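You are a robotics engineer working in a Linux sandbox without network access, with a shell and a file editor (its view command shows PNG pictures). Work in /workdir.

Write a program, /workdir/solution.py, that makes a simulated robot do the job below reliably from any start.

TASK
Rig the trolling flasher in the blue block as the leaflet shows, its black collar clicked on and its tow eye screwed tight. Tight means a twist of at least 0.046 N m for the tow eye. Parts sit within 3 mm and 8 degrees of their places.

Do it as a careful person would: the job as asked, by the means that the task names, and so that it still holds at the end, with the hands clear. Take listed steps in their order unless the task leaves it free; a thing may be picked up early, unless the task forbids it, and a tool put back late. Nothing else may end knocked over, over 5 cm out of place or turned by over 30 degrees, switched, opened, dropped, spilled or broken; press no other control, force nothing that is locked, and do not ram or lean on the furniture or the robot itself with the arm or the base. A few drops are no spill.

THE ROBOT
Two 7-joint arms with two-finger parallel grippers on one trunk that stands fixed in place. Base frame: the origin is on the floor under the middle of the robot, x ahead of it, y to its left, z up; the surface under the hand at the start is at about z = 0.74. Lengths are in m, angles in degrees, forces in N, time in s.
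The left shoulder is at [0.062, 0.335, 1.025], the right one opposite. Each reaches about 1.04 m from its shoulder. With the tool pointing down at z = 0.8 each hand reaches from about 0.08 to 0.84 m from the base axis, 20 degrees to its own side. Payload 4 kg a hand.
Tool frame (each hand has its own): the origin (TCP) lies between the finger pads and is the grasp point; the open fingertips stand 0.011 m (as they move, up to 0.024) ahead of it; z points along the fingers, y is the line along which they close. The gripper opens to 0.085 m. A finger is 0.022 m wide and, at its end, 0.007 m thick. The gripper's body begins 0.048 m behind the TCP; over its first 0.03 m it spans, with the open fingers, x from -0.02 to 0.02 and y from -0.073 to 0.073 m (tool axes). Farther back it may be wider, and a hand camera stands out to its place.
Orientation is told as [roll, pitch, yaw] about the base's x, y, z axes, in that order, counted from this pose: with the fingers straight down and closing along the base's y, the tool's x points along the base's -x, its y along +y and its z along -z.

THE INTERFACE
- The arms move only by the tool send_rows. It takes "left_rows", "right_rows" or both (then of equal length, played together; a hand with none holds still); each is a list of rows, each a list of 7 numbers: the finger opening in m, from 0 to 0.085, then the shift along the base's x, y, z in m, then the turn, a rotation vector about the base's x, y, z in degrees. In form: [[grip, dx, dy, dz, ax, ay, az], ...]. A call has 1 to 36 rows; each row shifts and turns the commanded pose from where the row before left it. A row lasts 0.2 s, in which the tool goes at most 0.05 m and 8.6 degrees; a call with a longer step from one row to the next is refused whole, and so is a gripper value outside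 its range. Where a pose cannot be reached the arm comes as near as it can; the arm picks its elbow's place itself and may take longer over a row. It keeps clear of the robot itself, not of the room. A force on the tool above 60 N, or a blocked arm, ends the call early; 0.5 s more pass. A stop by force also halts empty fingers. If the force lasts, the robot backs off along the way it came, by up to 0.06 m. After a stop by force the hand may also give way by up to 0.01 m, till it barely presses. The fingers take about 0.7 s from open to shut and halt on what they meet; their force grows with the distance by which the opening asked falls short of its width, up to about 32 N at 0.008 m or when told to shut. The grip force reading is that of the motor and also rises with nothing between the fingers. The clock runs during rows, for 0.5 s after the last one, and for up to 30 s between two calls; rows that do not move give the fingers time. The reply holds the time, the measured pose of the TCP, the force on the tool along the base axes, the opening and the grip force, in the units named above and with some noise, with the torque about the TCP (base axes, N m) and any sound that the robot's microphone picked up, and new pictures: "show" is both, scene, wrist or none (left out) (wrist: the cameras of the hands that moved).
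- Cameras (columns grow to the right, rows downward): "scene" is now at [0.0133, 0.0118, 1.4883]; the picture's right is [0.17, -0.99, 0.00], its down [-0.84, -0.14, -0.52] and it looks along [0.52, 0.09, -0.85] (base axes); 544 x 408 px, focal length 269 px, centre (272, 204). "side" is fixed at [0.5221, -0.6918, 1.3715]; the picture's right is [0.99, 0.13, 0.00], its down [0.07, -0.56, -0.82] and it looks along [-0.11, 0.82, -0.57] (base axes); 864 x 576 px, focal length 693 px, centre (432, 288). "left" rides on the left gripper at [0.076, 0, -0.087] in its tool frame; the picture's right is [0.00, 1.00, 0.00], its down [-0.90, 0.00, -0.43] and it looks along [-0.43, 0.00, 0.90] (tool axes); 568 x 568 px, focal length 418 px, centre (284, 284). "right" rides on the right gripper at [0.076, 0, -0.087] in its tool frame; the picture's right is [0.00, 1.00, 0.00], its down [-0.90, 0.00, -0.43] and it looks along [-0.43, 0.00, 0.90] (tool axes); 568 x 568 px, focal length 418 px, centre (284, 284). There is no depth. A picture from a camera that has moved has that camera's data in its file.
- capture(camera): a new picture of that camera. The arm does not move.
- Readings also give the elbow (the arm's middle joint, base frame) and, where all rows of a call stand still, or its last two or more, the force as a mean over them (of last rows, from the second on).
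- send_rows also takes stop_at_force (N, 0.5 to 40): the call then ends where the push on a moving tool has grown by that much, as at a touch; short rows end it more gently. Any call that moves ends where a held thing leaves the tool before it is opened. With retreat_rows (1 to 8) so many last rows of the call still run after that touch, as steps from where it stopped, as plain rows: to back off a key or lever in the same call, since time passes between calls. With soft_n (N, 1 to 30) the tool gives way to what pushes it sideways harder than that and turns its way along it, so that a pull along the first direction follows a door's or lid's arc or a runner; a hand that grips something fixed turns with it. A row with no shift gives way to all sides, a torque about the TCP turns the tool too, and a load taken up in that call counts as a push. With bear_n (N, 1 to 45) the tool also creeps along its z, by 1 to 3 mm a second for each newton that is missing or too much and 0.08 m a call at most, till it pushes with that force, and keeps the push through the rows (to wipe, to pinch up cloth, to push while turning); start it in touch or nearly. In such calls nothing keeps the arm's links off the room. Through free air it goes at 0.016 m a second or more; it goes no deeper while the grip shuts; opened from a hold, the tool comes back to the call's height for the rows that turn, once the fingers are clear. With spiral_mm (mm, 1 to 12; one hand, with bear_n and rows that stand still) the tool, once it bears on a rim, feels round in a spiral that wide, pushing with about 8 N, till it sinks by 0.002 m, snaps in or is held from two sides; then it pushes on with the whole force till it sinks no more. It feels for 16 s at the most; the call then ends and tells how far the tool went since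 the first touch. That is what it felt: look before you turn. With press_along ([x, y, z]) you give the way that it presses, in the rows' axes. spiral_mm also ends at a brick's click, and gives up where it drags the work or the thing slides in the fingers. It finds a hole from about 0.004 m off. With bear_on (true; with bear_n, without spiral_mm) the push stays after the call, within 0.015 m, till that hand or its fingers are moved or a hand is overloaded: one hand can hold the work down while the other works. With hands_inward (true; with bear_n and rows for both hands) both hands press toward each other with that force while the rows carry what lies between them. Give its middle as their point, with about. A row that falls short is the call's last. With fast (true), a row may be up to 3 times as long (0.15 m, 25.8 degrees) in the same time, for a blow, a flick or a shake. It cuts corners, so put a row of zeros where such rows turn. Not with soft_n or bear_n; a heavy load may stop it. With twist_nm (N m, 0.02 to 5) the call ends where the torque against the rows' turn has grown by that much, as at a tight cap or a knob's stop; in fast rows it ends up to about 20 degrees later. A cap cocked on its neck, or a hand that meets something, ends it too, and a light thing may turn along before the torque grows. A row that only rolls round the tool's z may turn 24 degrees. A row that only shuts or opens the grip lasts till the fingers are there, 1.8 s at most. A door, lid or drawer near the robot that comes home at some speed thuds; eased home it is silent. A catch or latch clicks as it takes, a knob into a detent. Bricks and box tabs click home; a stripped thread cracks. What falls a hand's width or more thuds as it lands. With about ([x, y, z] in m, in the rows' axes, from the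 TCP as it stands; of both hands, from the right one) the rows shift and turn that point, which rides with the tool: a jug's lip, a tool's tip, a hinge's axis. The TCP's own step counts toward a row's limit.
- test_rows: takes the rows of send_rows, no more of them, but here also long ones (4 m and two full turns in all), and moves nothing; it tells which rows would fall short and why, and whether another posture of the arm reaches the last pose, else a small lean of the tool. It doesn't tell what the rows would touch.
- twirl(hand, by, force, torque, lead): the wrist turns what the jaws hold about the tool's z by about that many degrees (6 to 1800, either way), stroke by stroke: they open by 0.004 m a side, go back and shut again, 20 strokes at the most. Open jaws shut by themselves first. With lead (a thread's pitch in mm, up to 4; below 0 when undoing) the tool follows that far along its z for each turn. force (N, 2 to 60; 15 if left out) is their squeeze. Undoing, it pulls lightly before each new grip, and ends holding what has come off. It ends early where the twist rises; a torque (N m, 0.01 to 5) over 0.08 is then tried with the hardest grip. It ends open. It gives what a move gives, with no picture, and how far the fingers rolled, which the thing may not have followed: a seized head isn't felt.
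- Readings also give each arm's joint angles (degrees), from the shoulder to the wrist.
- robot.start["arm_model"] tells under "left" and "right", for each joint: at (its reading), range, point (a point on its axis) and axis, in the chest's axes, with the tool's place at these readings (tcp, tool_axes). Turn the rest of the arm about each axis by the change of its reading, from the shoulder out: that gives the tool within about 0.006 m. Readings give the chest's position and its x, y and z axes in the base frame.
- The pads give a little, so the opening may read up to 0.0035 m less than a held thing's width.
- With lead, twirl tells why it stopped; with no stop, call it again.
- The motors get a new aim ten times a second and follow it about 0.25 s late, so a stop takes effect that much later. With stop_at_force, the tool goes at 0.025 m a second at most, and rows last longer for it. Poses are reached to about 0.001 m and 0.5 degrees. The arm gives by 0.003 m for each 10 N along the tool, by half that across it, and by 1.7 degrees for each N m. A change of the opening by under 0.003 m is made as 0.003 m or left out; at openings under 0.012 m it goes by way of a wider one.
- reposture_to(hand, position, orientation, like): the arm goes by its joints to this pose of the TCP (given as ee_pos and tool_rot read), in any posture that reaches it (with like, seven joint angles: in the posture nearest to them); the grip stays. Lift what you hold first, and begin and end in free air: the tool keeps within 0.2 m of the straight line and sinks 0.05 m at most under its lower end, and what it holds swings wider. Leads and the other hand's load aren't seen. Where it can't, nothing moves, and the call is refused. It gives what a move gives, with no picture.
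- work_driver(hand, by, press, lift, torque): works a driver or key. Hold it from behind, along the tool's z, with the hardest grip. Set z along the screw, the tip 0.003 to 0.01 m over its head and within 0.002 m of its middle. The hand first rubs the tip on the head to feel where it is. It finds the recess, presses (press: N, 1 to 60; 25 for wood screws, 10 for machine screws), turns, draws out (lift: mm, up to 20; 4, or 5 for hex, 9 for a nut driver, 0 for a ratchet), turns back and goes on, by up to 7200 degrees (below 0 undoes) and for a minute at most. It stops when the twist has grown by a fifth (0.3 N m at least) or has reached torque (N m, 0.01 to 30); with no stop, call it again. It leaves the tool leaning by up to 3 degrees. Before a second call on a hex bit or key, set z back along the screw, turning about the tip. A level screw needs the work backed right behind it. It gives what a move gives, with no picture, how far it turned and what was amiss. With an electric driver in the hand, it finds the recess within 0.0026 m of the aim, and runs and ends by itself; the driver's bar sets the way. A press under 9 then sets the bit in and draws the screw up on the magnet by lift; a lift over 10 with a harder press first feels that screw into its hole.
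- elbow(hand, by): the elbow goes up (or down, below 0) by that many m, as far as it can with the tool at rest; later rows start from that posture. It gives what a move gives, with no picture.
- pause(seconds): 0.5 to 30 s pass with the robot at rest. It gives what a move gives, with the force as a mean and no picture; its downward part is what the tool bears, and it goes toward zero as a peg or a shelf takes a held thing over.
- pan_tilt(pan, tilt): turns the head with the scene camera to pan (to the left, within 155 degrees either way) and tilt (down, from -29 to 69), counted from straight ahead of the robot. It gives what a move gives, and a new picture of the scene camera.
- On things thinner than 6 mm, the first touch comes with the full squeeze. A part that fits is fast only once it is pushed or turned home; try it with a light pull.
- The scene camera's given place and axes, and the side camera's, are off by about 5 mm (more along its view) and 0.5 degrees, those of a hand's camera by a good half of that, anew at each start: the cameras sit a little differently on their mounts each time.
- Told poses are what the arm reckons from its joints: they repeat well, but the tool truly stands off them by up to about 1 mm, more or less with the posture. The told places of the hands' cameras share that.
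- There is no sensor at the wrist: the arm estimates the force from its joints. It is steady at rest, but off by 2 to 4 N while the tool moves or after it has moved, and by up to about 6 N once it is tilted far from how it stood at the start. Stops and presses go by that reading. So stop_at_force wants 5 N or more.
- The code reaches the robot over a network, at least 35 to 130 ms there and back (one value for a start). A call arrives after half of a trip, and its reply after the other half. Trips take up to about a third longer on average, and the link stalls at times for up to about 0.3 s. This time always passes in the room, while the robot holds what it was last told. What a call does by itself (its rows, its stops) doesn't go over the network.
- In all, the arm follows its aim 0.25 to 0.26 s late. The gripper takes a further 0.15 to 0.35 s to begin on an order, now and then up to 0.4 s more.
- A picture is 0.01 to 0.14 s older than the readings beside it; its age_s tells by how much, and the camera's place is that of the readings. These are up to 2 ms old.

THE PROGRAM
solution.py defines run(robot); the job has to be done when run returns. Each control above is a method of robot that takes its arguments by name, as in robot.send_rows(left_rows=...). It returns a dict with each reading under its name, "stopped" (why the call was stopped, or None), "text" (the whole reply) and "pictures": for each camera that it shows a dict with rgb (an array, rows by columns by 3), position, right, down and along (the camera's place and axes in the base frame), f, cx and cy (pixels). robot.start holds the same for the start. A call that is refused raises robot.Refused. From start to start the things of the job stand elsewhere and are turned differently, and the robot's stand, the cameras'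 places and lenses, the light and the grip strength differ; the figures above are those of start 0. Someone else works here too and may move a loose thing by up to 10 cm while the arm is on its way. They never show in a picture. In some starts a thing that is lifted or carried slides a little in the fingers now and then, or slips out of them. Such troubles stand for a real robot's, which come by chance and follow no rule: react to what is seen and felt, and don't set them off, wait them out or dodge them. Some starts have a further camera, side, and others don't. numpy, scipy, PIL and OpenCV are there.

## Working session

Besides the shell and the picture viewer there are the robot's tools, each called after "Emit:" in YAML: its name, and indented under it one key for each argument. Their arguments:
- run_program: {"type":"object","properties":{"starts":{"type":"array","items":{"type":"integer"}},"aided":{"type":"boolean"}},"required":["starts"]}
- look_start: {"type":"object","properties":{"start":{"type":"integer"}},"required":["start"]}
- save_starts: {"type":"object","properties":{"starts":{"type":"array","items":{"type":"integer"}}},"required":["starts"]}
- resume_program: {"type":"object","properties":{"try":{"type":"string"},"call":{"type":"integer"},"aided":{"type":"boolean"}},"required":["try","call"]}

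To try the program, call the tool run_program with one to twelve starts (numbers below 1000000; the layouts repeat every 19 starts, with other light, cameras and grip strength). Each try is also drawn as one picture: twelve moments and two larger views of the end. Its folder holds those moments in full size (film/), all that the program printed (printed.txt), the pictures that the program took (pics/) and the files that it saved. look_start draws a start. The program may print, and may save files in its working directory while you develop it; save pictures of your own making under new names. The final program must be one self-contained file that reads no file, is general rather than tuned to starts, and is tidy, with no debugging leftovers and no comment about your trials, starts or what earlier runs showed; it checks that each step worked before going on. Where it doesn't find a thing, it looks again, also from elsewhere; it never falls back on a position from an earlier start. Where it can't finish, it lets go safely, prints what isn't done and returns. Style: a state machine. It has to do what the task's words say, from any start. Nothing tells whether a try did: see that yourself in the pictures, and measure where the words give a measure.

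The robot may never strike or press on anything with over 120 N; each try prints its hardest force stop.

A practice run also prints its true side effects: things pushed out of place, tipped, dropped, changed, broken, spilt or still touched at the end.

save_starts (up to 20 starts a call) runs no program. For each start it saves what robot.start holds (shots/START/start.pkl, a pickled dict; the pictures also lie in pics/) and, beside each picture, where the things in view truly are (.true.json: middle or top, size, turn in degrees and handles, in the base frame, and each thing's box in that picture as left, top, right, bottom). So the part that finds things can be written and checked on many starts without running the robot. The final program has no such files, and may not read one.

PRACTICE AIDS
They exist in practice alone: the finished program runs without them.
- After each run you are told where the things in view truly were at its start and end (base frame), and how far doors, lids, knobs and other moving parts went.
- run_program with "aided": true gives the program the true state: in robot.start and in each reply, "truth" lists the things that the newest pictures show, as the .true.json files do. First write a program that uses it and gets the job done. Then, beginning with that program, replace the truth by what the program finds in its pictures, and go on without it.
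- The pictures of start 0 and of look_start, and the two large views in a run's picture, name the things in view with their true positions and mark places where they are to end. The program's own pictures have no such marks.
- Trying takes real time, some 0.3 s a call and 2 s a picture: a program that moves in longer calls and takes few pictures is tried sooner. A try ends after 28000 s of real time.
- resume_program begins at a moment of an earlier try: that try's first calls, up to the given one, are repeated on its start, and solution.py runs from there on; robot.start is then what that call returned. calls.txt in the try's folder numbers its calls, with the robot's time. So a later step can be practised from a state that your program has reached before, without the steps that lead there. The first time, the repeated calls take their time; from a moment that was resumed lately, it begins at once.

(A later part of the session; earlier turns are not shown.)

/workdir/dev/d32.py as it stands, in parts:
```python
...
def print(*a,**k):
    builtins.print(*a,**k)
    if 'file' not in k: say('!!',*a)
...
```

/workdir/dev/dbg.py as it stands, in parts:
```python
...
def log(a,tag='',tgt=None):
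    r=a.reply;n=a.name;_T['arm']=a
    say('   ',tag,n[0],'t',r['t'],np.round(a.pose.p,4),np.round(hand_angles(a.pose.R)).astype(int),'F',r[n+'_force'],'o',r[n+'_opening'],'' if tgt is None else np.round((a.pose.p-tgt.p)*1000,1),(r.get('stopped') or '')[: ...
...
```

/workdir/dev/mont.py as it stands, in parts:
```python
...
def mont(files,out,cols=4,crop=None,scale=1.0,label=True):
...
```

```bash
cd /workdir && cat > dev/slog.py <<'E'
import sys,re
for st in sys.argv[2:]:
    print('=====',st);last=''
    for l in open('/workdir/runs/%s_start%s/log.txt'%(sys.argv[1],st)):
        l=l.rstrip()
        m=re.match(r'#(\d+) located (.*?) \[(.*?)\] lean (\S+) yaw (\S+) d \[(.*?)\] rot \[(.*?)\] share (\S+)(?: TRUE err \[(.*?)\] tilt (\S+) yaw (\S+))?',l)
        if m:
            f=lambda s,k=1:' '.join('%.0f'%(float(x)*k) for x in (s or '').split())
            print(' L%s %s [%s] %s/%s d[%s] r[%s] %s T[%s]%s/%s'%(m[1],m[2][:4],f(m[3],1000),f(m[4]),f(m[5]),f(m[6]),f(m[7]),m[8][:4],f(m[9]),m[10],f(m[11])));continue
        m=re.match(r'\s+(touch|led|shut|in \S+|set down|back) (.) t (\S+) \[(.*?)\] \[(.*?)\] F \[(.*?)\] o (\S+)',l)
        if m: print('    %s %s %s [%s] (%s) F[%s] o%.0f%s'%(m[1],m[2],m[3].split('.')[0],' '.join('%.0f'%(float(x)*1000) for x in m[4].split()),' '.join(m[5].split()),' '.join('%.0f'%float(x) for x in m[6].split(',')),float(m[7])*1000,' STOP' if 'held' in l else ''));continue
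        if l.startswith('!!'): print(l[:80])
E
python3 dev/slog.py 032 202 | head -48;python3 dev/slog.py 032 203 | head -90
```

```text
===== 202
 L021 leaf [509 -260 834] 0/2 d[-1 0 -1] r[0 -0 3] 0.68 T[-2 -0 -0]1/0
    shut r 90 [510 -261 851] (1 -8) F[3 1 2] o1
!! DROP leaf [-0.037  0.061  0.   ] t 97.7
!! Step 1: dropped on purpose.
 L041 leaf [589 -196 759] 94/95 d[0 0 1] r[-2 0 0] 0.81 T[-1 0 1]94/95
!! FORCED DRAG
 L045 core [524 -65 770] 0/-0 d[-0 0 1] r[-0 0 0] 0.84 T[-1 0 1]0/-90
    shut r 221 [513 -62 785] (-15 52) F[3 -1 3] o10
    set down r 247 [528 204 785] (100 54) F[4 2 -0] o10
    touch r 279 [559 -198 786] (0 0) F[2 0 3] o0
    led r 282 [564 -200 786] (0 0) F[3 -2 2] o4 STOP
 L051 leaf [589 -196 759] 94/95 d[-10 10 1] r[-1 4 0] 0.77 T[-1 -0 1]94/95
 L052 leaf [589 -196 759] 94/95 d[-0 0 0] r[-0 -0 -0] 0.81 T[-1 0 2]94/95
    touch r 330 [560 -198 785] (0 0) F[3 0 1] o0
    led r 334 [567 -209 785] (0 0) F[3 -1 -0] o0 STOP
 L056 leaf [589 -196 758] 95/95 d[-10 11 0] r[-0 5 0] 0.78 T[-0 -0 1]94/95
 L057 leaf [589 -196 759] 94/95 d[0 -0 0] r[0 -0 -0] 0.81 T[-0 -0 1]94/95
    touch r 380 [560 -198 786] (0 0) F[4 1 5] o3
    led r 384 [570 -208 784] (0 0) F[2 2 5] o0
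 L061 leaf [590 -196 757] 98/96 d[-9 10 -1] r[-2 7 1] 0.72 T[-1 0 1]94/95
 L062 leaf [590 -196 759] 94/95 d[-0 -1 2] r[2 -4 -1] 0.80 T[-1 0 1]94/95
    touch r 427 [561 -199 785] (0 0) F[1 0 2] o0
    led r 430 [566 -203 786] (0 0) F[1 -0 4] o0 STOP
 L066 leaf [590 -197 760] 94/94 d[-10 10 2] r[-1 4 -0] 0.77 T[-1 0 2]94/94
 L067 leaf [590 -197 759] 94/94 d[-0 -0 -0] r[0 -0 0] 0.80 T[-1 -0 1]94/94
    touch r 472 [560 -199 786] (0 0) F[3 1 2] o3
    led r 475 [565 -201 786] (0 0) F[4 -0 -0] o2 STOP
!! Step 1: the leaf does not come to lie as it should.
 L089 leaf [590 -197 759] 94/95 d[-10 10 1] r[-1 4 0] 0.78 T[-0 0 1]94/94
 L090 leaf [590 -197 758] 95/94 d[-0 0 -1] r[2 0 -0] 0.81 T[-1 0 1]94/94
    touch r 568 [561 -199 785] (0 0) F[2 -1 2] o0
    led r 571 [570 -207 784] (0 0) F[-1 3 8] o0
 L094 leaf [591 -198 760] 94/94 d[-9 9 2] r[-3 3 -0] 0.75 T[-1 0 2]94/94
 L095 leaf [591 -198 760] 94/94 d[-0 0 -1] r[3 1 0] 0.80 T[-1 0 2]94/94
    touch r 613 [561 -200 786] (0 0) F[2 1 -0] o0
    led r 616 [568 -205 785] (0 0) F[2 1 0] o4 STOP
 L099 leaf [591 -198 758] 95/94 d[-10 10 0] r[-0 5 0] 0.77 T[-1 0 1]94/94
 L100 leaf [591 -198 759] 94/94 d[0 0 1] r[0 -1 -0] 0.80 T[-1 0 1]94/94
    touch r 659 [561 -199 786] (0 0) F[1 2 3] o10
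    led r 661 [565 -202 785] (0 0) F[3 2 0] o4 STOP
 L104 leaf [591 -197 759] 90/96 d[-10 10 1] r[-0 -0 1] 0.63 T[-1 -0 -1]94/94
 L105 leaf [591 -197 760] 90/95 d[0 -0 1] r[-0 0 -0] 0.66 T[-1 0 -0]94/94
    touch r 712 [561 -200 786] (0 0) F[4 0 2] o0
    led r 715 [572 -209 784] (0 0) F[3 2 4] o0
 L109 leaf [592 -198 758] 90/95 d[-9 9 0] r[-0 -0 -0] 0.63 T[-0 -1 -2]94/94
 L110 leaf [592 -198 760] 90/95 d[0 0 2] r[-0 -0 -0] 0.65 T[0 -0 0]94/94
    touch r 758 [562 -201 785] (0 0) F[4 -0 2] o0
===== 203
 L021 leaf [459 -361 834] 0/0 d[0 -0 -1] r[0 -0 2] 0.69 T[-2 -1 0]1/0
    shut r 94 [460 -361 851] (0 -8) F[-1 1 0] o1
!! DROP leaf [-0.035  0.149  0.   ] t 101.8
!! Step 1: dropped on purpose.
 L041 leaf [506 -223 759] 90/47 d[44 -43 1] r[-23 -23 -174] 0.68 T[-1 -1 -2]91/46
!! FORCED DRAG
    touch r 204 [503 -219 785] (0 0) F[-0 -0 2] o0
    led r 207 [522 -228 783] (0 0) F[-2 1 6] o0
 L043 leaf [507 -224 760] 92/45 d[-19 9 2] r[-6 8 -2] 0.79 T[-0 -1 0]91/45
 L044 leaf [507 -224 760] 92/45 d[0 0 0] r[0 -0 0] 0.85 T[-0 -1 0]91/45
    touch r 253 [504 -220 785] (0 0) F[-1 0 -0] o0
    led r 256 [513 -228 784] (0 -1) F[1 -0 2] o4 STOP
 L046 leaf [507 -224 761] 92/45 d[-20 20 3] r[-5 7 -0] 0.81 T[-1 -0 1]91/45
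 L047 leaf [507 -224 762] 91/45 d[0 0 1] r[-0 -0 0] 0.85 T[-1 -0 1]91/45
    touch r 299 [492 -199 787] (30 12) F[-1 0 -0] o0
    led r 303 [502 -210 787] (30 12) F[0 -1 0] o4 STOP
 L049 leaf [507 -226 761] 92/43 d[-21 18 3] r[-4 7 -2] 0.81 T[-0 -1 1]91/43
 L050 leaf [507 -226 762] 92/43 d[-0 -0 1] r[-0 -0 0] 0.85 T[-1 -1 1]91/43
    touch r 351 [487 -204 786] (60 0) F[1 1 -0] o0
    led r 354 [494 -208 787] (60 0) F[0 1 0] o4 STOP
 L053 leaf [514 -234 762] 90/44 d[-3 2 4] r[-21 22 2] 0.75 T[-0 -1 0]91/44
    touch r 393 [488 -217 784] (44 -12) F[-1 -2 1] o48
    led r 401 [508 -251 781] (-5 -12) F[1 2 5] o48
    led r 403 [506 -261 781] (-16 -12) F[-1 4 8] o48
 L056 leaf [506 -239 761] 92/29 d[2 52 3] r[0 11 45] 0.82 T[-0 0 0]91/29
 L057 leaf [476 -188 758] 91/30 d[-31 51 -3] r[146 84 -52] 0.65 T[-1 -1 -2]91/29
    touch r 452 [504 -235 786] (0 0) F[-1 -2 2] o4
    led r 454 [514 -236 785] (0 0) F[-2 -2 7] o3
 L060 leaf [507 -237 761] 92/29 d[21 -49 3] r[-154 -88 14] 0.79 T[-1 -1 1]91/29
!! Step 1: the leaf does not come to lie as it should.
 L088 leaf [506 -237 761] 92/29 d[-0 -0 -0] r[-1 2 0] 0.79 T[-1 -1 1]91/29
    touch r 590 [487 -213 784] (29 -12) F[1 -1 1] o48
    led r 598 [508 -220 781] (-21 -12) F[1 -4 6] o46
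    led r 600 [508 -208 781] (-31 -12) F[2 -4 5] o49
 L090 leaf [512 -229 762] 90/38 d[15 7 4] r[-1 7 69] 0.79 T[-1 0 1]89/38
 L091 leaf [509 -228 756] 91/37 d[-3 1 -6] r[-5 10 -2] 0.69 T[-3 2 -4]89/38
    touch r 648 [491 -204 783] (36 0) F[1 -0 2] o48
    led r 655 [512 -205 780] (-3 0) F[-1 -2 7] o49
 L093 leaf [513 -231 759] 90/26 d[4 4 1] r[0 0 30] 0.88 T[-1 0 0]90/27
    touch r 685 [500 -204 780] (26 0) F[-0 1 -0] o48
    led r 692 [511 -216 780] (-13 0) F[-0 -4 6] o49
 L095 leaf [505 -245 759] 90/-4 d[2 -2 1] r[0 -0 9] 0.89 T[-1 -1 0]90/-4
    touch r 727 [507 -214 780] (-4 0) F[-0 -2 0] o48
    led r 731 [518 -207 780] (-24 0) F[-0 -3 7] o49
 L097 leaf [506 -234 761] 86/-23 d[2 -2 3] r[13 44 4] 0.64 T[-0 0 -0]90/-20
    touch r 770 [521 -207 783] (-19 -38) F[-1 -1 0] o48
    led r 778 [526 -250 782] (-69 -38) F[-3 1 6] o49
    led r 780 [537 -251 782] (-79 -38) F[-3 -3 6] o49
 L099 leaf [508 -253 762] 89/-52 d[0 -2 -5] r[2 -18 28] 0.76 T[0 -0 2]90/-53
 L100 leaf [508 -252 761] 89/-52 d[-0 0 -0] r[0 -0 0] 0.79 T[-0 -0 2]90/-53
    touch r 823 [532 -234 780] (-52 0) F[-1 0 1] o48
    led r 829 [549 -236 780] (-82 0) F[-2 -4 9] o49
 L102 leaf [546 -261 752] 91/2 d[28 -23 -11] r[-97 66 -45] 0.79 T[-13 -58 -1]72/-77
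 L103 leaf [531 -240 763] 72/-78 d[-15 21 11] r[103 -64 47] 0.78 T[-1 -0 0]72/-77
 L104 leaf [532 -241 764] 72/-78 d[0 -0 1] r[-0 1 0] 0.80 T[-0 -1 1]72/-77
    shut r 886 [563 -234 768] (12 3) F[0 1 1] o29
    in 12.5 r 907 [461 -376 818] (-90 -67) F[3 0 -0] o29
    in 13.4 r 916 [460 -376 819] (-89 -67) F[3 2 -2] o29
    in 17.6 r 923 [459 -374 824] (-90 -67) F[0 2 -2] o29
    in 17.3 r 932 [459 -378 823] (-90 -67) F[0 2 -2] o29
    in 17.4 r 936 [459 -372 823] (-89 -67) F[-0 1 1] o29
!! Step 1: the leaf does not go into the rack.
    in 13.9 r 945 [460 -375 820] (-90 -67) F[1 1 -0] o29
    in 13.0 r 956 [460 -376 819] (-89 -67) F[2 2 -2] o29
    in 17.6 r 963 [459 -374 824] (-90 -67) F[0 2 -1] o29
    in 17.4 r 968 [459 -379 824] (-89 -67) F[2 2 -2] o29
    in 17.3 r 974 [459 -372 824] (-90 -67) F[-0 1 -0] o29
!! Step 1: the leaf does not go into the rack.
    in 13.1 r 989 [460 -375 819] (-90 -67) F[5 2 -2] o29
    in 17.3 r 996 [459 -377 824] (-90 -67) F[-0 1 -1] o29
    in 12.2 r 1003 [461 -375 818] (-89 -67) F[4 1 -3] o29
    in 9.4 r 1013 [459 -379 816] (-89 -67) F[1 -2 -1] o29
    in 13.7 r 1022 [460 -373 820] (-89 -67) F[3 1 -1] o29
!! Step 1: the leaf does not go into the rack.
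    in 13.2 r 1032 [460 -374 819] (-90 -68) F[3 2 1] o29
    in 17.7 r 1042 [460 -378 823] (-89 -69) F[-0 1 -0] o29
    in 11.9 r 1049 [461 -374 818] (-90 -69) F[3 1 -1] o29
    in 17.5 r 1060 [460 -378 823] (-89 -69) F[-1 0 -1] o29
    in 17.6 r 1065 [459 -372 823] (-89 -68) F[0 2 -2] o29
!! Step 1: the leaf does not go into the rack.
    in 12.2 r 1074 [461 -374 818] (-90 -68) F[3 3 -2] o29
    in 17.4 r 1083 [459 -377 823] (-89 -68) F[1 1 -0] o29
    in 11.8 r 1094 [461 -374 818] (-90 -68) F[2 1 0] o29
    in 17.5 r 1103 [460 -379 823] (-89 -69) F[-0 -1 0] o29
    in 17.5 r 1109 [459 -372 823] (-89 -68) F[1 -0 -0] o29
!! Step 1: the leaf does not go into the rack.
    in 14.4 r 1121 [460 -374 820] (-90 -68) F[1 2 -1] o29
    in 17.4 r 1129 [459 -377 823] (-90 -68) F[1 1 -1] o29
    in 12.4 r 1140 [460 -374 818] (-90 -68) F[4 1 -1] o29
```

```bash
cd /workdir && cat dev/show.py | head -30; ls runs/032_start201 | grep "v0[45]" | grep png | head -20
```

```text
"""show.py RUN glob... : overlays of noted fits"""
exec(open('/workdir/dev/env.py').read())
import argparse
a=argparse.ArgumentParser();a.add_argument('run');a.add_argument('pats',nargs='+');a.add_argument('-c',type=int,default=6);a.add_argument('-s',type=int,default=300);a.add_argument('-f',action='store_true');a.add_argument('-z',type=float,default=1)
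a.add_argument('-n',type=int,default=99);a=a.parse_args();r,_,st=a.run.partition(':');ds=[d for x in (st.split(',') if st else ['*']) for d in sorted(glob.glob('/workdir/runs/%s_start%s'%(r.zfill(3),x)))]
fs=[f for d in ds for f in sorted({f for p in a.pats for f in glob.glob(d+'/v*%s*.fit'%p)})[:a.n]];ims=[]
for f in fs:
    n,p,R,_=pickle.load(open(f,'rb'));v=loadv(f[:-4]);P=Pose(p,R)
    if '_held_' in f: v=v.in_hand()
    sh=Shape(Rod(150,222.5)) if n=='rod' else KINDS[n].shape
    if a.f:
        im=v.rgb.copy()
        for u in seen_edges(sh,P,v)[1]: cv2.circle(im,tuple(np.round(u*16).astype(int)),10,(0,255,255),-1,cv2.LINE_AA,4)
        im=cv2.resize(im,(a.s,a.s),interpolation=cv2.INTER_AREA)
    else:
        if n=='rod': sh.middle=UP*.21;sh.radius=.02
        im=overlay(v,sh,P,s=a.s,half=int(a.z*(min(260,sh.radius*v.f/v.camera.local(P(sh.middle))[2]*1.25)+8)))
    cv2.putText(im,f.split('_start')[1].split('/')[0]+' '+os.path.basename(f)[1:-4],(2,12),0,.42,(255,255,0),1,cv2.LINE_AA);ims.append(im)
mont(ims,'/tmp/m.png',a.c)
v040a_survey_leaf.png
v040b_survey_leaf.png
v040c_survey_leaf.png
v040d_survey_leaf.png
v040e_survey_leaf.png
v040f_survey_leaf.png
v040g_survey_leaf.png
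v040h_survey_leaf.png
v041a_located_leaf.png
v041b_located_leaf.png
v045a_located_toweye.png
v045b_located_toweye.png
v047a_held_toweye.png
v049a_located_leaf.png
v049b_located_leaf.png
v050a_located_leaf.png
v050b_located_leaf.png
v052a_located_leaf.png
v052b_located_leaf.png
v053a_located_leaf.png
```

```bash
cd /workdir && python3 dev/slog.py 032 205 | head -24; python3 dev/slog.py 032 208 | tail -32; python3 - <<'E'
import cv2,glob,numpy as np,sys
sys.path.insert(0,'dev');from mont import mont
fs=['runs/032_start201/v041a_located_leaf.png','runs/032_start202/v041a_located_leaf.png','runs/032_start203/v044a_located_leaf.png',sorted(glob.glob('runs/032_start205/v*a_located_leaf.png'))[2],sorted(glob.glob('runs/032_start208/v*a_located_leaf.png'))[-1],'runs/032_start203/v104a_located_leaf.png']
mont([cv2.imread(f) for f in fs],'/tmp/m.png',3)
E
```

```text
===== 205
 L021 leaf [610 -410 834] 0/0 d[-0 -0 -0] r[0 -0 2] 0.74 T[-1 -0 0]1/0
    shut r 83 [611 -410 851] (1 -8) F[0 0 -0] o1
!! DROP leaf [-0.053  0.135  0.   ] t 91.0
!! Step 1: dropped on purpose.
 L041 leaf [591 -264 760] 90/-86 d[2 1 -1] r[180 9 0] 0.81 T[0 0 -1]87/-87
!! FORCED DRAG
    touch r 174 [537 -267 784] (0 0) F[-0 2 0] o0
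    led r 178 [504 -268 782] (-1 0) F[1 2 0] o4 STOP
 L043 leaf [589 -267 761] 90/-89 d[38 -3 3] r[-0 0 -3] 0.78 T[-1 1 0]87/-89
 L044 leaf [588 -267 760] 90/-89 d[-1 -0 -2] r[-0 -0 -0] 0.74 T[-2 1 -1]87/-89
    touch r 232 [558 -267 785] (0 0) F[0 1 1] o0
    led r 235 [550 -268 785] (0 0) F[2 1 7] o0
 L048 leaf [589 -267 764] 87/-89 d[11 0 6] r[4 -3 0] 0.76 T[-1 1 2]87/-89
    touch r 269 [559 -267 786] (0 0) F[0 2 0] o0
    led r 272 [551 -267 785] (0 0) F[3 1 7] o0
 L052 leaf [589 -267 764] 87/-89 d[10 -0 6] r[4 -3 -0] 0.74 T[-1 1 2]87/-89
    touch r 304 [559 -267 786] (0 0) F[-0 0 1] o0
    led r 307 [551 -267 785] (0 1) F[3 2 7] o0
 L056 leaf [589 -267 764] 88/-89 d[10 0 6] r[5 -2 0] 0.75 T[0 1 2]87/-89
    touch r 343 [560 -268 786] (0 0) F[0 2 -0] o0
    led r 345 [552 -267 785] (0 1) F[4 2 8] o0
 L060 leaf [588 -267 760] 90/-90 d[9 -0 2] r[-0 -0 -1] 0.78 T[-1 1 -1]87/-89
    touch r 387 [558 -267 786] (0 0) F[-0 0 0] o0
    shut l 780 [389 355 782] (-87 41) F[-1 -4 2] o60
!! EXPERIMENT disc star RECOVERED t 783.2
    back l 817 [485 342 792] (60 53) F[-2 -4 5] o60
 L100 leaf [508 -261 834] 2/2 d[-1 -0 -0] r[0 -1 1] 0.75 T[-1 -1 0]0/1
    shut r 845 [509 -260 852] (2 -7) F[1 -0 1] o1
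!! DROP leaf [-0.039  0.121  0.   ] t 852.6
!! Step 1: dropped on purpose.
 L120 leaf [572 -147 760] 90/97 d[2 2 0] r[0 -0 3] 0.85 T[-0 -1 -1]94/96
    touch r 959 [545 -152 800] (0 -25) F[1 -1 2] o5
    led r 962 [562 -152 790] (0 -25) F[0 -2 0] o5
 L122 leaf [578 -164 762] 90/96 d[-14 -16 4] r[0 0 -1] 0.78 T[-1 0 1]94/96
 L123 leaf [578 -164 760] 94/96 d[-0 -0 -2] r[-1 4 -0] 0.80 T[-1 0 1]94/96
    touch r 1008 [548 -167 787] (0 0) F[0 -2 0] o4
    led r 1011 [555 -166 786] (0 0) F[2 -1 -0] o2 STOP
 L125 leaf [578 -164 760] 94/96 d[-20 0 2] r[-0 4 -0] 0.80 T[-1 0 1]94/96
 L126 leaf [578 -164 760] 94/96 d[0 0 -0] r[0 0 0] 0.85 T[-1 0 1]94/96
    touch r 1052 [548 -166 787] (0 0) F[1 -1 1] o0
    led r 1055 [556 -166 786] (0 0) F[2 -1 1] o4 STOP
 L128 leaf [578 -164 759] 90/98 d[-20 -0 1] r[-0 -0 2] 0.66 T[-1 -1 -2]94/96
 L129 leaf [578 -164 760] 94/96 d[0 -0 1] r[0 4 -2] 0.80 T[-1 0 1]94/96
    touch r 1098 [548 -167 787] (0 0) F[1 -1 2] o0
    led r 1101 [562 -166 786] (0 0) F[1 0 1] o4 STOP
 L131 leaf [578 -164 760] 94/96 d[-20 -0 2] r[-0 4 -0] 0.79 T[-0 0 1]94/96
 L132 leaf [578 -164 760] 94/96 d[0 0 0] r[-0 -0 -0] 0.85 T[-0 0 1]94/96
    touch r 1145 [549 -167 787] (0 0) F[3 -0 1] o0
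    led r 1148 [556 -166 787] (0 0) F[1 -1 1] o1 STOP
 L134 leaf [578 -164 759] 95/96 d[-20 0 1] r[0 5 -0] 0.79 T[-0 0 0]94/96
 L135 leaf [578 -164 759] 95/96 d[0 -0 -0] r[0 0 -0] 0.84 T[-0 0 0]94/96
    touch r 1188 [549 -166 786] (0 0) F[-0 -1 1] o0
    led r 1191 [570 -166 785] (0 0) F[0 -0 5] o0
!! Step 1: the leaf does not come to lie as it should.
!! Not done: shaft, keel weight, green bead, star bush, disc star, collar, red b
```

View /tmp/m.png

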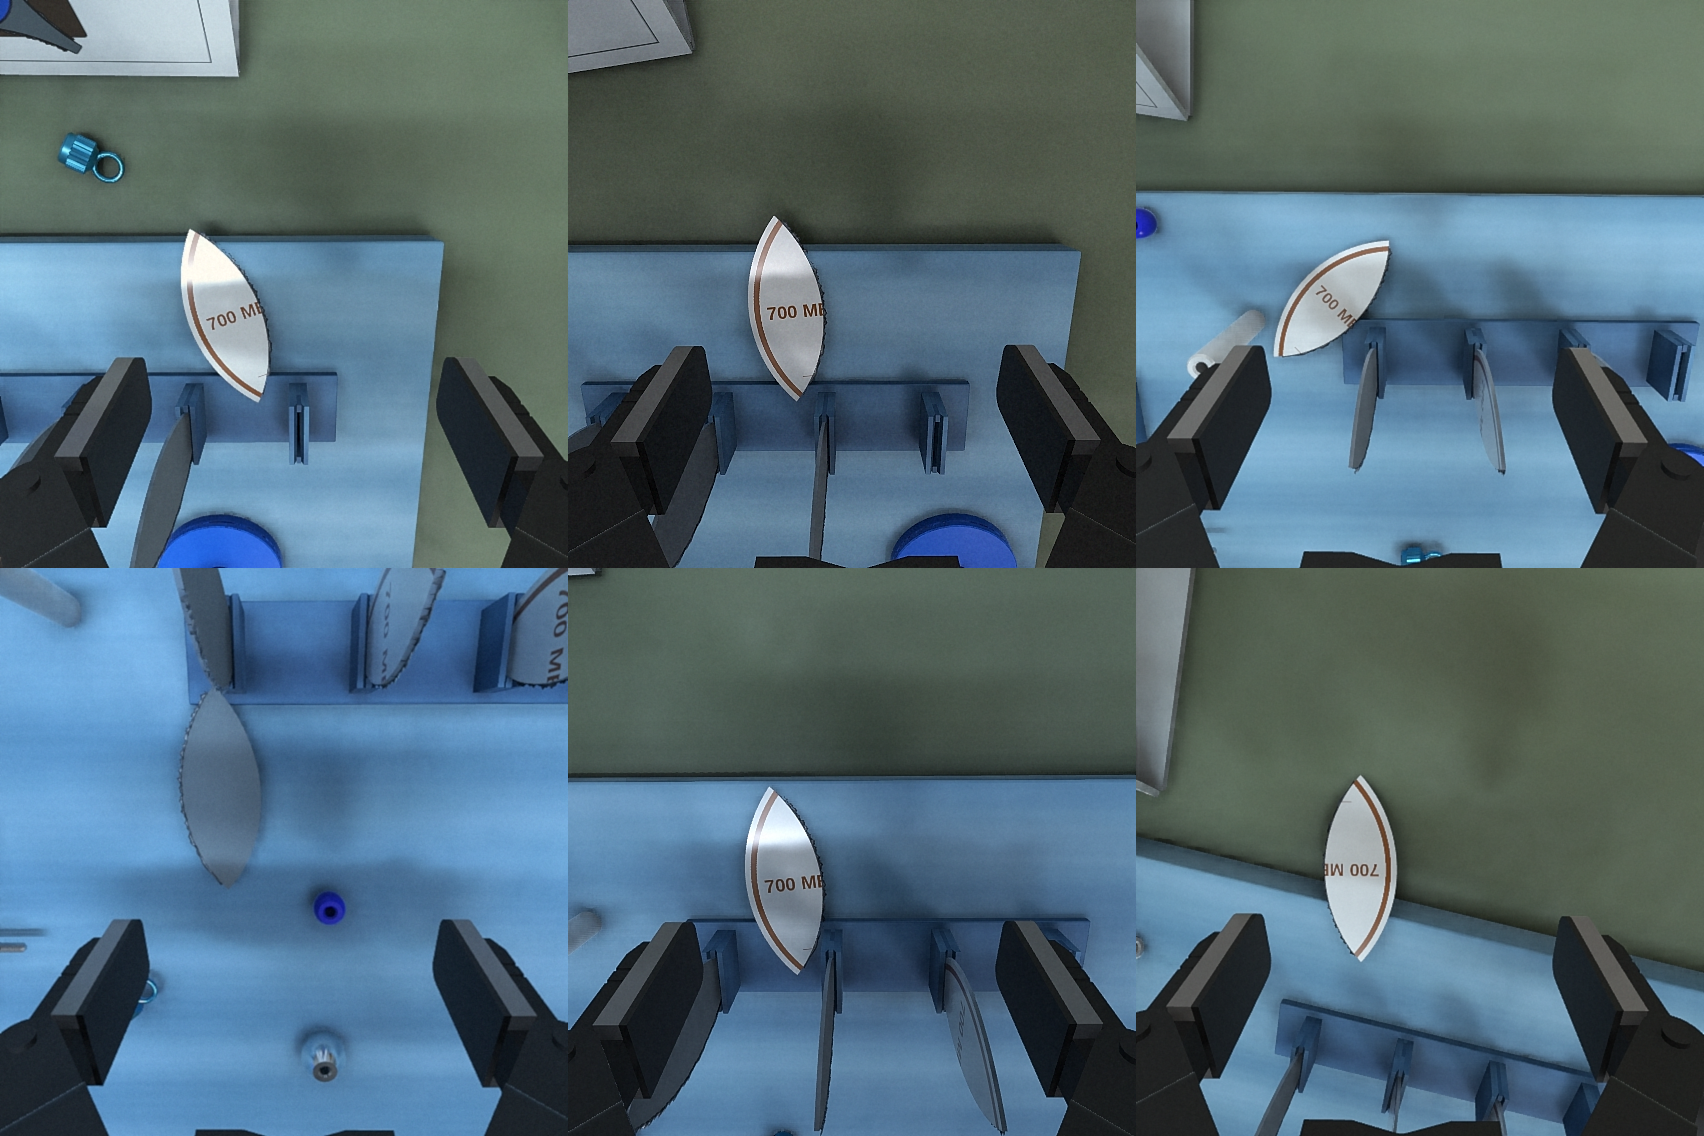

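```bash
cd /workdir && python3 dev/slog.py 032 204 206 207 | grep -v "^ L0[0-2][0-9] " | cut -c1-110; python3 dev/slog.py 032 208 | head -52
```

```text
===== 204
    shut r 93 [460 -410 850] (0 -8) F[-1 -2 1] o1
!! DROP leaf [0.016 0.11  0.   ] t 101.1
!! Step 1: dropped on purpose.
 L041 leaf [544 -306 741] 90/158 d[-23 -56 1] r[167 -68 -0] 0.80 T[-0 0 0]90/158
!! Step 1: there is no way to take the leaf.
 L060 leaf [544 -306 741] 90/158 d[-0 0 -0] r[0 -0 -0] 0.83 T[-0 0 -0]90/158
!! Step 1: there is no way to take the leaf.
 L079 leaf [544 -305 741] 90/158 d[-0 0 0] r[0 -0 -0] 0.82 T[-0 0 -0]90/158
!! Step 1: there is no way to take the leaf.
!! EXPERIMENT leaf GIVEN UP t 394.2
 L098 disc [440 199 779] 1/0 d[0 -1 1] r[-1 -1 -0] 0.73 T[0 -1 -0]0/-90
    shut r 411 [440 193 794] (90 51) F[-2 -4 1] o60
!! DROP disc star [-0.024 -0.074  0.   ] t 416.2
!! Step 1: dropped on purpose.
 L118 disc [415 124 760] 0/89 d[0 1 0] r[-0 0 89] 0.68 T[0 -0 1]0/-90
    touch l 539 [415 124 780] (0 0) F[2 1 0] o48
    led l 546 [455 143 780] (10 0) F[-2 -0 7] o48
    led l 550 [506 153 780] (-10 0) F[0 -2 8] o48
    led l 554 [516 194 780] (0 0) F[-1 -1 9] o48
 L120 disc [503 181 758] 0/83 d[-12 -12 1] r[-0 0 -6] 0.66 T[-0 -1 -1]0/-97
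 L121 disc [503 182 759] 0/83 d[0 0 0] r[0 -0 -0] 0.64 T[0 -0 -0]0/-97
    touch l 603 [503 182 780] (-50 0) F[-1 1 3] o48
    led l 608 [548 180 780] (-50 0) F[-2 1 10] o49
 L123 disc [544 179 754] 18/83 d[-4 -2 1] r[0 -1 -0] 0.55 T[-2 -1 -2]18/-97
    touch l 672 [543 180 780] (-50 0) F[2 1 3] o48
    led l 675 [548 179 780] (-50 0) F[-1 1 7] o49
 L125 disc [548 178 752] 16/83 d[-0 -1 -1] r[0 -3 0] 0.53 T[-1 0 -3]17/-97
    touch l 736 [548 178 780] (-50 0) F[2 2 1] o48
    led l 740 [549 206 780] (-50 0) F[-1 -2 9] o49
 L127 disc [548 206 752] 16/83 d[0 -2 -1] r[-0 -3 -1] 0.54 T[-1 -0 -3]16/-97
    touch l 796 [548 206 780] (-20 0) F[1 1 1] o48
    led l 801 [519 234 780] (-30 0) F[1 -2 8] o49
    led l 803 [508 246 780] (-30 0) F[2 -2 8] o49
 L129 disc [508 241 759] 0/74 d[-0 -4 1] r[-0 0 1] 0.63 T[-0 0 -1]0/-107
    touch l 839 [508 241 780] (-30 0) F[2 0 2] o48
    led l 846 [478 290 780] (-20 0) F[1 -2 7] o49
    led l 848 [478 304 780] (-20 0) F[1 -2 8] o49
 L131 disc [480 295 756] 0/82 d[3 -8 3] r[19 -0 -2] 0.52 T[0 -3 -0]18/-99
    touch l 899 [481 295 780] (30 0) F[-0 1 1] o48
    led l 902 [472 303 780] (40 0) F[2 -2 7] o49
 L133 disc [472 304 752] 15/91 d[1 1 -2] r[4 1 -1] 0.56 T[-0 -1 -3]17/-89
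    shut l 933 [472 301 767] (91 37) F[2 -0 1] o61
!! EXPERIMENT disc star RECOVERED t 936.3
    back l 963 [440 207 791] (-90 52) F[2 -1 4] o61
!! Not done: shaft, keel weight, green bead, star bush, disc star, collar, red b
===== 206
    shut r 98 [439 243 792] (90 50) F[2 1 0] o60
!! DROP disc star [-0.082 -0.046  0.   ] t 103.2
!! Step 1: dropped on purpose.
 L041 disc [356 203 760] 0/-1 d[-1 0 -2] r[-0 -0 0] 0.58 T[-2 -0 -4]6/-91
!! FORCED DRAG
    touch l 241 [379 180 787] (0 0) F[2 0 -1] o0
    led l 245 [399 216 785] (0 0) F[1 -6 7] o0
 L043 disc [358 217 765] 8/-4 d[-18 -25 7] r[1 8 -4] 0.60 T[-1 0 2]6/-93
 L044 disc [359 217 762] 6/-3 d[0 -0 -4] r[-0 -2 1] 0.60 T[-0 -0 -2]6/-93
    touch l 327 [354 213 788] (40 -12) F[0 -0 3] o48
    led l 334 [373 263 782] (20 -12) F[1 -3 8] o49
    led l 337 [373 276 783] (10 -12) F[1 0 8] o44
 L046 disc [373 269 758] 0/57 d[-6 -8 0] r[-0 -0 90] 0.63 T[-0 -1 -1]0/-124
    touch l 382 [367 268 782] (0 -12) F[3 -0 0] o48
    led l 389 [386 315 782] (30 -12) F[1 -2 8] o48
    led l 392 [389 348 782] (40 -12) F[2 -2 8] o48
 L048 disc [396 346 757] 19/4 d[4 -6 3] r[2 -32 -88] 0.58 T[0 -1 0]19/-87
    touch l 440 [391 342 783] (40 -12) F[2 0 1] o48
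    led l 442 [392 347 782] (39 -12) F[2 -4 8] o48
 L050 disc [397 352 753] 18/3 d[1 0 0] r[2 1 -0] 0.56 T[-0 -1 -2]17/-87
    shut l 477 [398 349 769] (93 35) F[1 -2 -0] o61
!! EXPERIMENT disc star RECOVERED t 479.8
    back l 487 [436 243 792] (60 51) F[-3 -0 -0] o61
 L052 leaf [459 -360 834] 1/0 d[0 -0 -0] r[0 -1 1] 0.72 T[-2 -0 0]1/0
    shut r 512 [460 -360 851] (1 -8) F[0 2 3] o1
!! DROP leaf [0.007 0.064 0.   ] t 517.8
!! Step 1: dropped on purpose.
 L091 leaf [547 -302 741] 90/-70 d[-27 -25 -14] r[61 5 30] 0.92 T[-1 0 -0]90/-70
 L092 leaf [547 -302 741] 90/-70 d[0 -0 0] r[-0 0 0] 0.88 T[-1 0 0]90/-70
!! Step 1: there is no way to take the leaf.
 L111 leaf [547 -302 741] 90/-70 d[-0 -0 -0] r[-0 0 0] 0.88 T[-1 -0 -0]90/-70
!! Step 1: there is no way to take the leaf.
 L130 leaf [547 -302 741] 90/-70 d[0 -0 0] r[0 -0 0] 0.88 T[-1 -0 0]90/-70
!! Step 1: there is no way to take the leaf.
!! EXPERIMENT leaf GIVEN UP t 881.7
!! Not done: shaft, keel weight, green bead, star bush, disc star, collar, red b
===== 207
    shut r 93 [490 292 793] (90 52) F[1 0 2] o60
!! DROP disc star [-0.077 -0.062  0.   ] t 98.2
!! Step 1: dropped on purpose.
 L041 disc [413 234 759] 0/0 d[-0 -0 -1] r[0 -0 1] 0.62 T[-0 -0 -0]0/-90
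!! FORCED DRAG
    touch l 211 [435 210 783] (0 0) F[1 2 0] o0
    led l 216 [408 239 783] (0 0) F[5 -3 9] o0
 L043 disc [383 262 759] 0/0 d[0 -1 1] r[0 0 -0] 0.64 T[0 0 -0]0/-90
    touch l 262 [380 257 782] (60 -12) F[1 -0 2] o48
    led l 270 [349 311 781] (10 -12) F[3 -1 8] o49
    led l 277 [337 364 781] (-40 -12) F[2 -1 7] o49
 L045 disc [328 339 759] 0/44 d[-15 -23 1] r[0 -0 144] 0.63 T[0 1 -0]0/-136
 L046 disc [328 338 759] 0/44 d[-0 -1 -0] r[-0 -0 -0] 0.64 T[0 0 -0]0/-136
    touch l 344 [328 339 783] (-50 -25) F[1 1 0] o48
    led l 351 [337 386 782] (-20 -25) F[3 -1 8] o49
    led l 353 [337 404 783] (-10 -25) F[2 0 10] o49
 L048 disc [342 386 759] 0/56 d[4 -17 6] r[19 -5 -28] 0.60 T[-0 -0 -0]0/-124
 L049 disc [342 385 758] 0/57 d[1 -1 -0] r[-0 0 1] 0.62 T[0 -1 -1]0/-124
    touch l 414 [336 385 782] (0 -12) F[2 2 2] o48
    led l 420 [337 400 782] (30 -12) F[0 -0 8] o48
 L051 disc [344 399 755] 16/77 d[2 -4 1] r[4 -4 -9] 0.49 T[0 -1 -2]17/-103
    touch l 467 [338 398 782] (10 -12) F[2 1 -1] o48
    led l 470 [337 401 782] (20 -12) F[1 -0 7] o48
 L053 disc [346 403 755] 17/81 d[2 0 2] r[2 -3 -5] 0.49 T[1 -1 -0]16/-99
 L054 disc [346 403 754] 15/82 d[-0 0 -1] r[2 1 -0] 0.54 T[1 -1 -2]16/-99
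    touch l 545 [340 402 782] (10 -12) F[2 1 2] o48
    led l 549 [368 401 781] (20 -12) F[-0 2 5] o49
 L056 disc [368 405 752] 14/7 d[-8 2 -1] r[6 -26 -81] 0.50 T[0 -1 -2]16/-83
    touch l 595 [364 401 782] (40 -12) F[2 1 -1] o48
    led l 598 [391 400 775] (40 -12) F[0 1 4] o47
!! Step 1: the disc star does not come to lie as it should.
 L077 disc [372 406 755] 18/5 d[1 0 2] r[-2 -1 0] 0.54 T[0 0 0]16/-85
    shut l 700 [373 404 770] (95 34) F[1 2 -0] o60
!! EXPERIMENT disc star RECOVERED t 703.2
    back l 710 [487 293 794] (60 53) F[1 2 3] o60
 L079 leaf [510 -311 834] 1/0 d[-1 -1 0] r[0 -1 2] 0.65 T[-0 -0 0]1/0
    shut r 740 [510 -310 852] (0 -7) F[0 -1 2] o1
!! DROP leaf [-0.052  0.027  0.   ] t 744.5
!! Step 1: dropped on purpose.
 L099 leaf [557 -279 761] 120/-180 d[54 -2 -19] r[-65 1 -162] 0.67 T[1 -1 -1]113/-180
    shut r 824 [551 -280 789] (2 -20) F[-1 -1 1] o1
    set down r 838 [423 -167 794] (-24 10) F[0 -0 1] o1
 L100 leaf [435 -185 758] 90/66 d[-5 -10 -15] r[83 -36 -0] 0.81 T[-0 0 -0]90/67
 L101 leaf [436 -185 759] 90/66 d[0 -0 0] r[0 -0 0] 0.84 T[0 0 0]90/67
    touch r 890 [408 -172 780] (-114 0) F[1 1 3] o48
    led r 898 [408 -223 780] (-63 0) F[-0 2 7] o48
    led r 904 [410 -272 780] (-23 0) F[-0 2 9] o49
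    led r 909 [407 -324 780] (-13 0) F[-1 2 7] o49
    led r 910 [408 -342 780] (-13 0) F[-1 4 7] o49
 L103 leaf [421 -304 758] 90/123 d[5 10 -0] r[-0 -0 -44] 0.77 T[1 1 -1]90/122
 L104 leaf [421 -305 759] 90/122 d[-0 -1 1] r[0 -0 -1] 0.80 T[0 0 -0]90/122
    touch r 954 [399 -326 782] (-58 12) F[-0 1 1] o48
    led r 962 [412 -370 781] (-8 12) F[0 2 8] o49
    led r 964 [410 -385 782] (-8 12) F[-1 4 8] o49
 L106 leaf [421 -379 742] 90/118 d[12 -24 -21] r[-18 9 -54] 0.89 T[0 0 1]90/118
 L107 leaf [421 -379 742] 90/118 d[-0 -0 -0] r[0 -0 -0] 0.86 T[0 -0 1]90/118
!! Step 1: there is no way to take the leaf.
 L127 leaf [421 -379 742] 90/118 d[-0 -0 -0] r[-0 0 0] 0.88 T[0 -0 0]90/118
!! Step 1: there is no way to take the leaf.
!! Not done: shaft, keel weight, green bead, star bush, disc star, collar, red b
===== 208
 L021 leaf [510 -261 834] 0/1 d[1 -1 1] r[0 0 2] 0.71 T[-1 -1 0]1/0
    shut r 91 [511 -261 851] (1 -8) F[-0 -0 0] o1
!! DROP leaf [-0.036  0.112  0.   ] t 100.1
!! Step 1: dropped on purpose.
 L041 leaf [578 -150 772] 95/-178 d[1 -0 1] r[0 -0 -0] 0.64 T[0 -0 2]96/179
    shut r 185 [581 -150 788] (-1 -12) F[0 -0 -0] o1
    set down r 197 [351 -63 791] (-3 -6) F[0 -2 5] o1
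 L042 leaf [352 -67 760] 90/-130 d[3 -4 -13] r[-85 33 -29] 0.86 T[0 0 1]90/-129
 L043 leaf [353 -67 761] 90/-129 d[1 0 1] r[-0 -0 1] 0.85 T[1 0 2]90/-129
!! FORCED DRAG
    touch r 241 [349 -63 783] (0 0) F[0 -2 1] o0
    led r 246 [321 -101 783] (0 0) F[3 3 9] o0
 L045 leaf [324 -107 760] 90/-128 d[1 -0 2] r[0 0 1] 0.83 T[0 0 2]90/-129
    touch r 287 [300 -88 780] (52 0) F[1 -1 1] o48
    led r 295 [302 -138 780] (22 1) F[2 1 10] o49
    led r 301 [310 -189 780] (52 0) F[0 0 5] o49
    led r 306 [360 -219 780] (82 0) F[-1 0 6] o49
    led r 313 [393 -269 779] (122 0) F[0 -0 8] o49
    led r 316 [390 -289 779] (142 0) F[-0 3 9] o49
 L047 leaf [405 -294 761] 90/-76 d[-4 -29 3] r[-0 -0 -38] 0.83 T[0 0 2]90/-76
 L048 leaf [406 -294 760] 90/-75 d[1 0 -1] r[0 0 1] 0.81 T[1 0 1]90/-76
    touch r 364 [376 -296 782] (-75 -12) F[1 -0 3] o48
    led r 372 [373 -308 782] (-25 -12) F[1 1 7] o49
    led r 375 [370 -333 782] (-5 -12) F[-0 0 7] o49
 L050 leaf [380 -308 763] 72/-9 d[0 -2 -0] r[-1 1 -4] 0.80 T[-0 0 1]71/-9
    shut r 409 [375 -340 769] (81 -12) F[0 -2 0] o29
    in -0.7 r 429 [510 -277 805] (91 61) F[1 1 6] o30
 L052 leaf [509 -261 834] 1/2 d[-1 0 -0] r[-0 -1 1] 0.75 T[-1 -1 0]0/1
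    shut r 452 [510 -261 852] (2 -7) F[1 0 1] o1
!! EXPERIMENT leaf RECOVERED t 455.3
    in -0.0 r 462 [509 -260 852] (2 -7) F[1 -0 7] o1
 L054 disc [490 349 779] 2/90 d[1 -0 1] r[-0 -1 0] 0.74 T[0 -1 -0]0/-90
    shut r 485 [490 342 793] (90 52) F[2 1 2] o61
!! Step 1: the disc star slipped from the fingers.
 L074 disc [474 409 758] 0/2 d[-0 0 0] r[-0 0 -0] 0.60 T[-0 -0 -1]0/-88
    touch l 584 [474 409 780] (-30 0) F[-3 -4 0] o48
    led l 589 [475 451 780] (-30 0) F[-1 -7 9] o49
 L076 disc [473 447 755] 19/1 d[-1 -5 1] r[0 -0 -1] 0.54 T[-0 -2 -2]19/-89
    touch l 641 [473 448 780] (40 0) F[-3 -5 0] o48
    led l 643 [473 451 780] (40 0) F[-3 -7 6] o49
 L078 disc [472 452 755] 19/2 d[-1 -0 2] r[0 -2 1] 0.55 T[0 -1 1]18/-88
    shut l 678 [472 451 771] (92 33) F[-3 -4 2] o60
!! DROP disc star [-0.08  -0.114  0.   ] t 682.4
!! Step 1: dropped on purpose.
 L098 disc [388 350 766] 12/4 d[1 1 -1] r[3 4 -0] 0.62 T[0 0 -1]11/-87
    shut l 780 [389 355 782] (-87 41) F[-1 -4 2] o60
!! EXPERIMENT disc star RECOVERED t 783.2
    back l 817 [485 342 792] (60 53) F[-2 -4 5] o60
 L100 leaf [508 -261 834] 2/2 d[-1 -0 -0] r[0 -1 1] 0.75 T[-1 -1 0]0/1
    shut r 845 [509 -260 852] (2 -7) F[1 -0 1] o1
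!! DROP leaf [-0.039  0.121  0.   ] t 852.6
```

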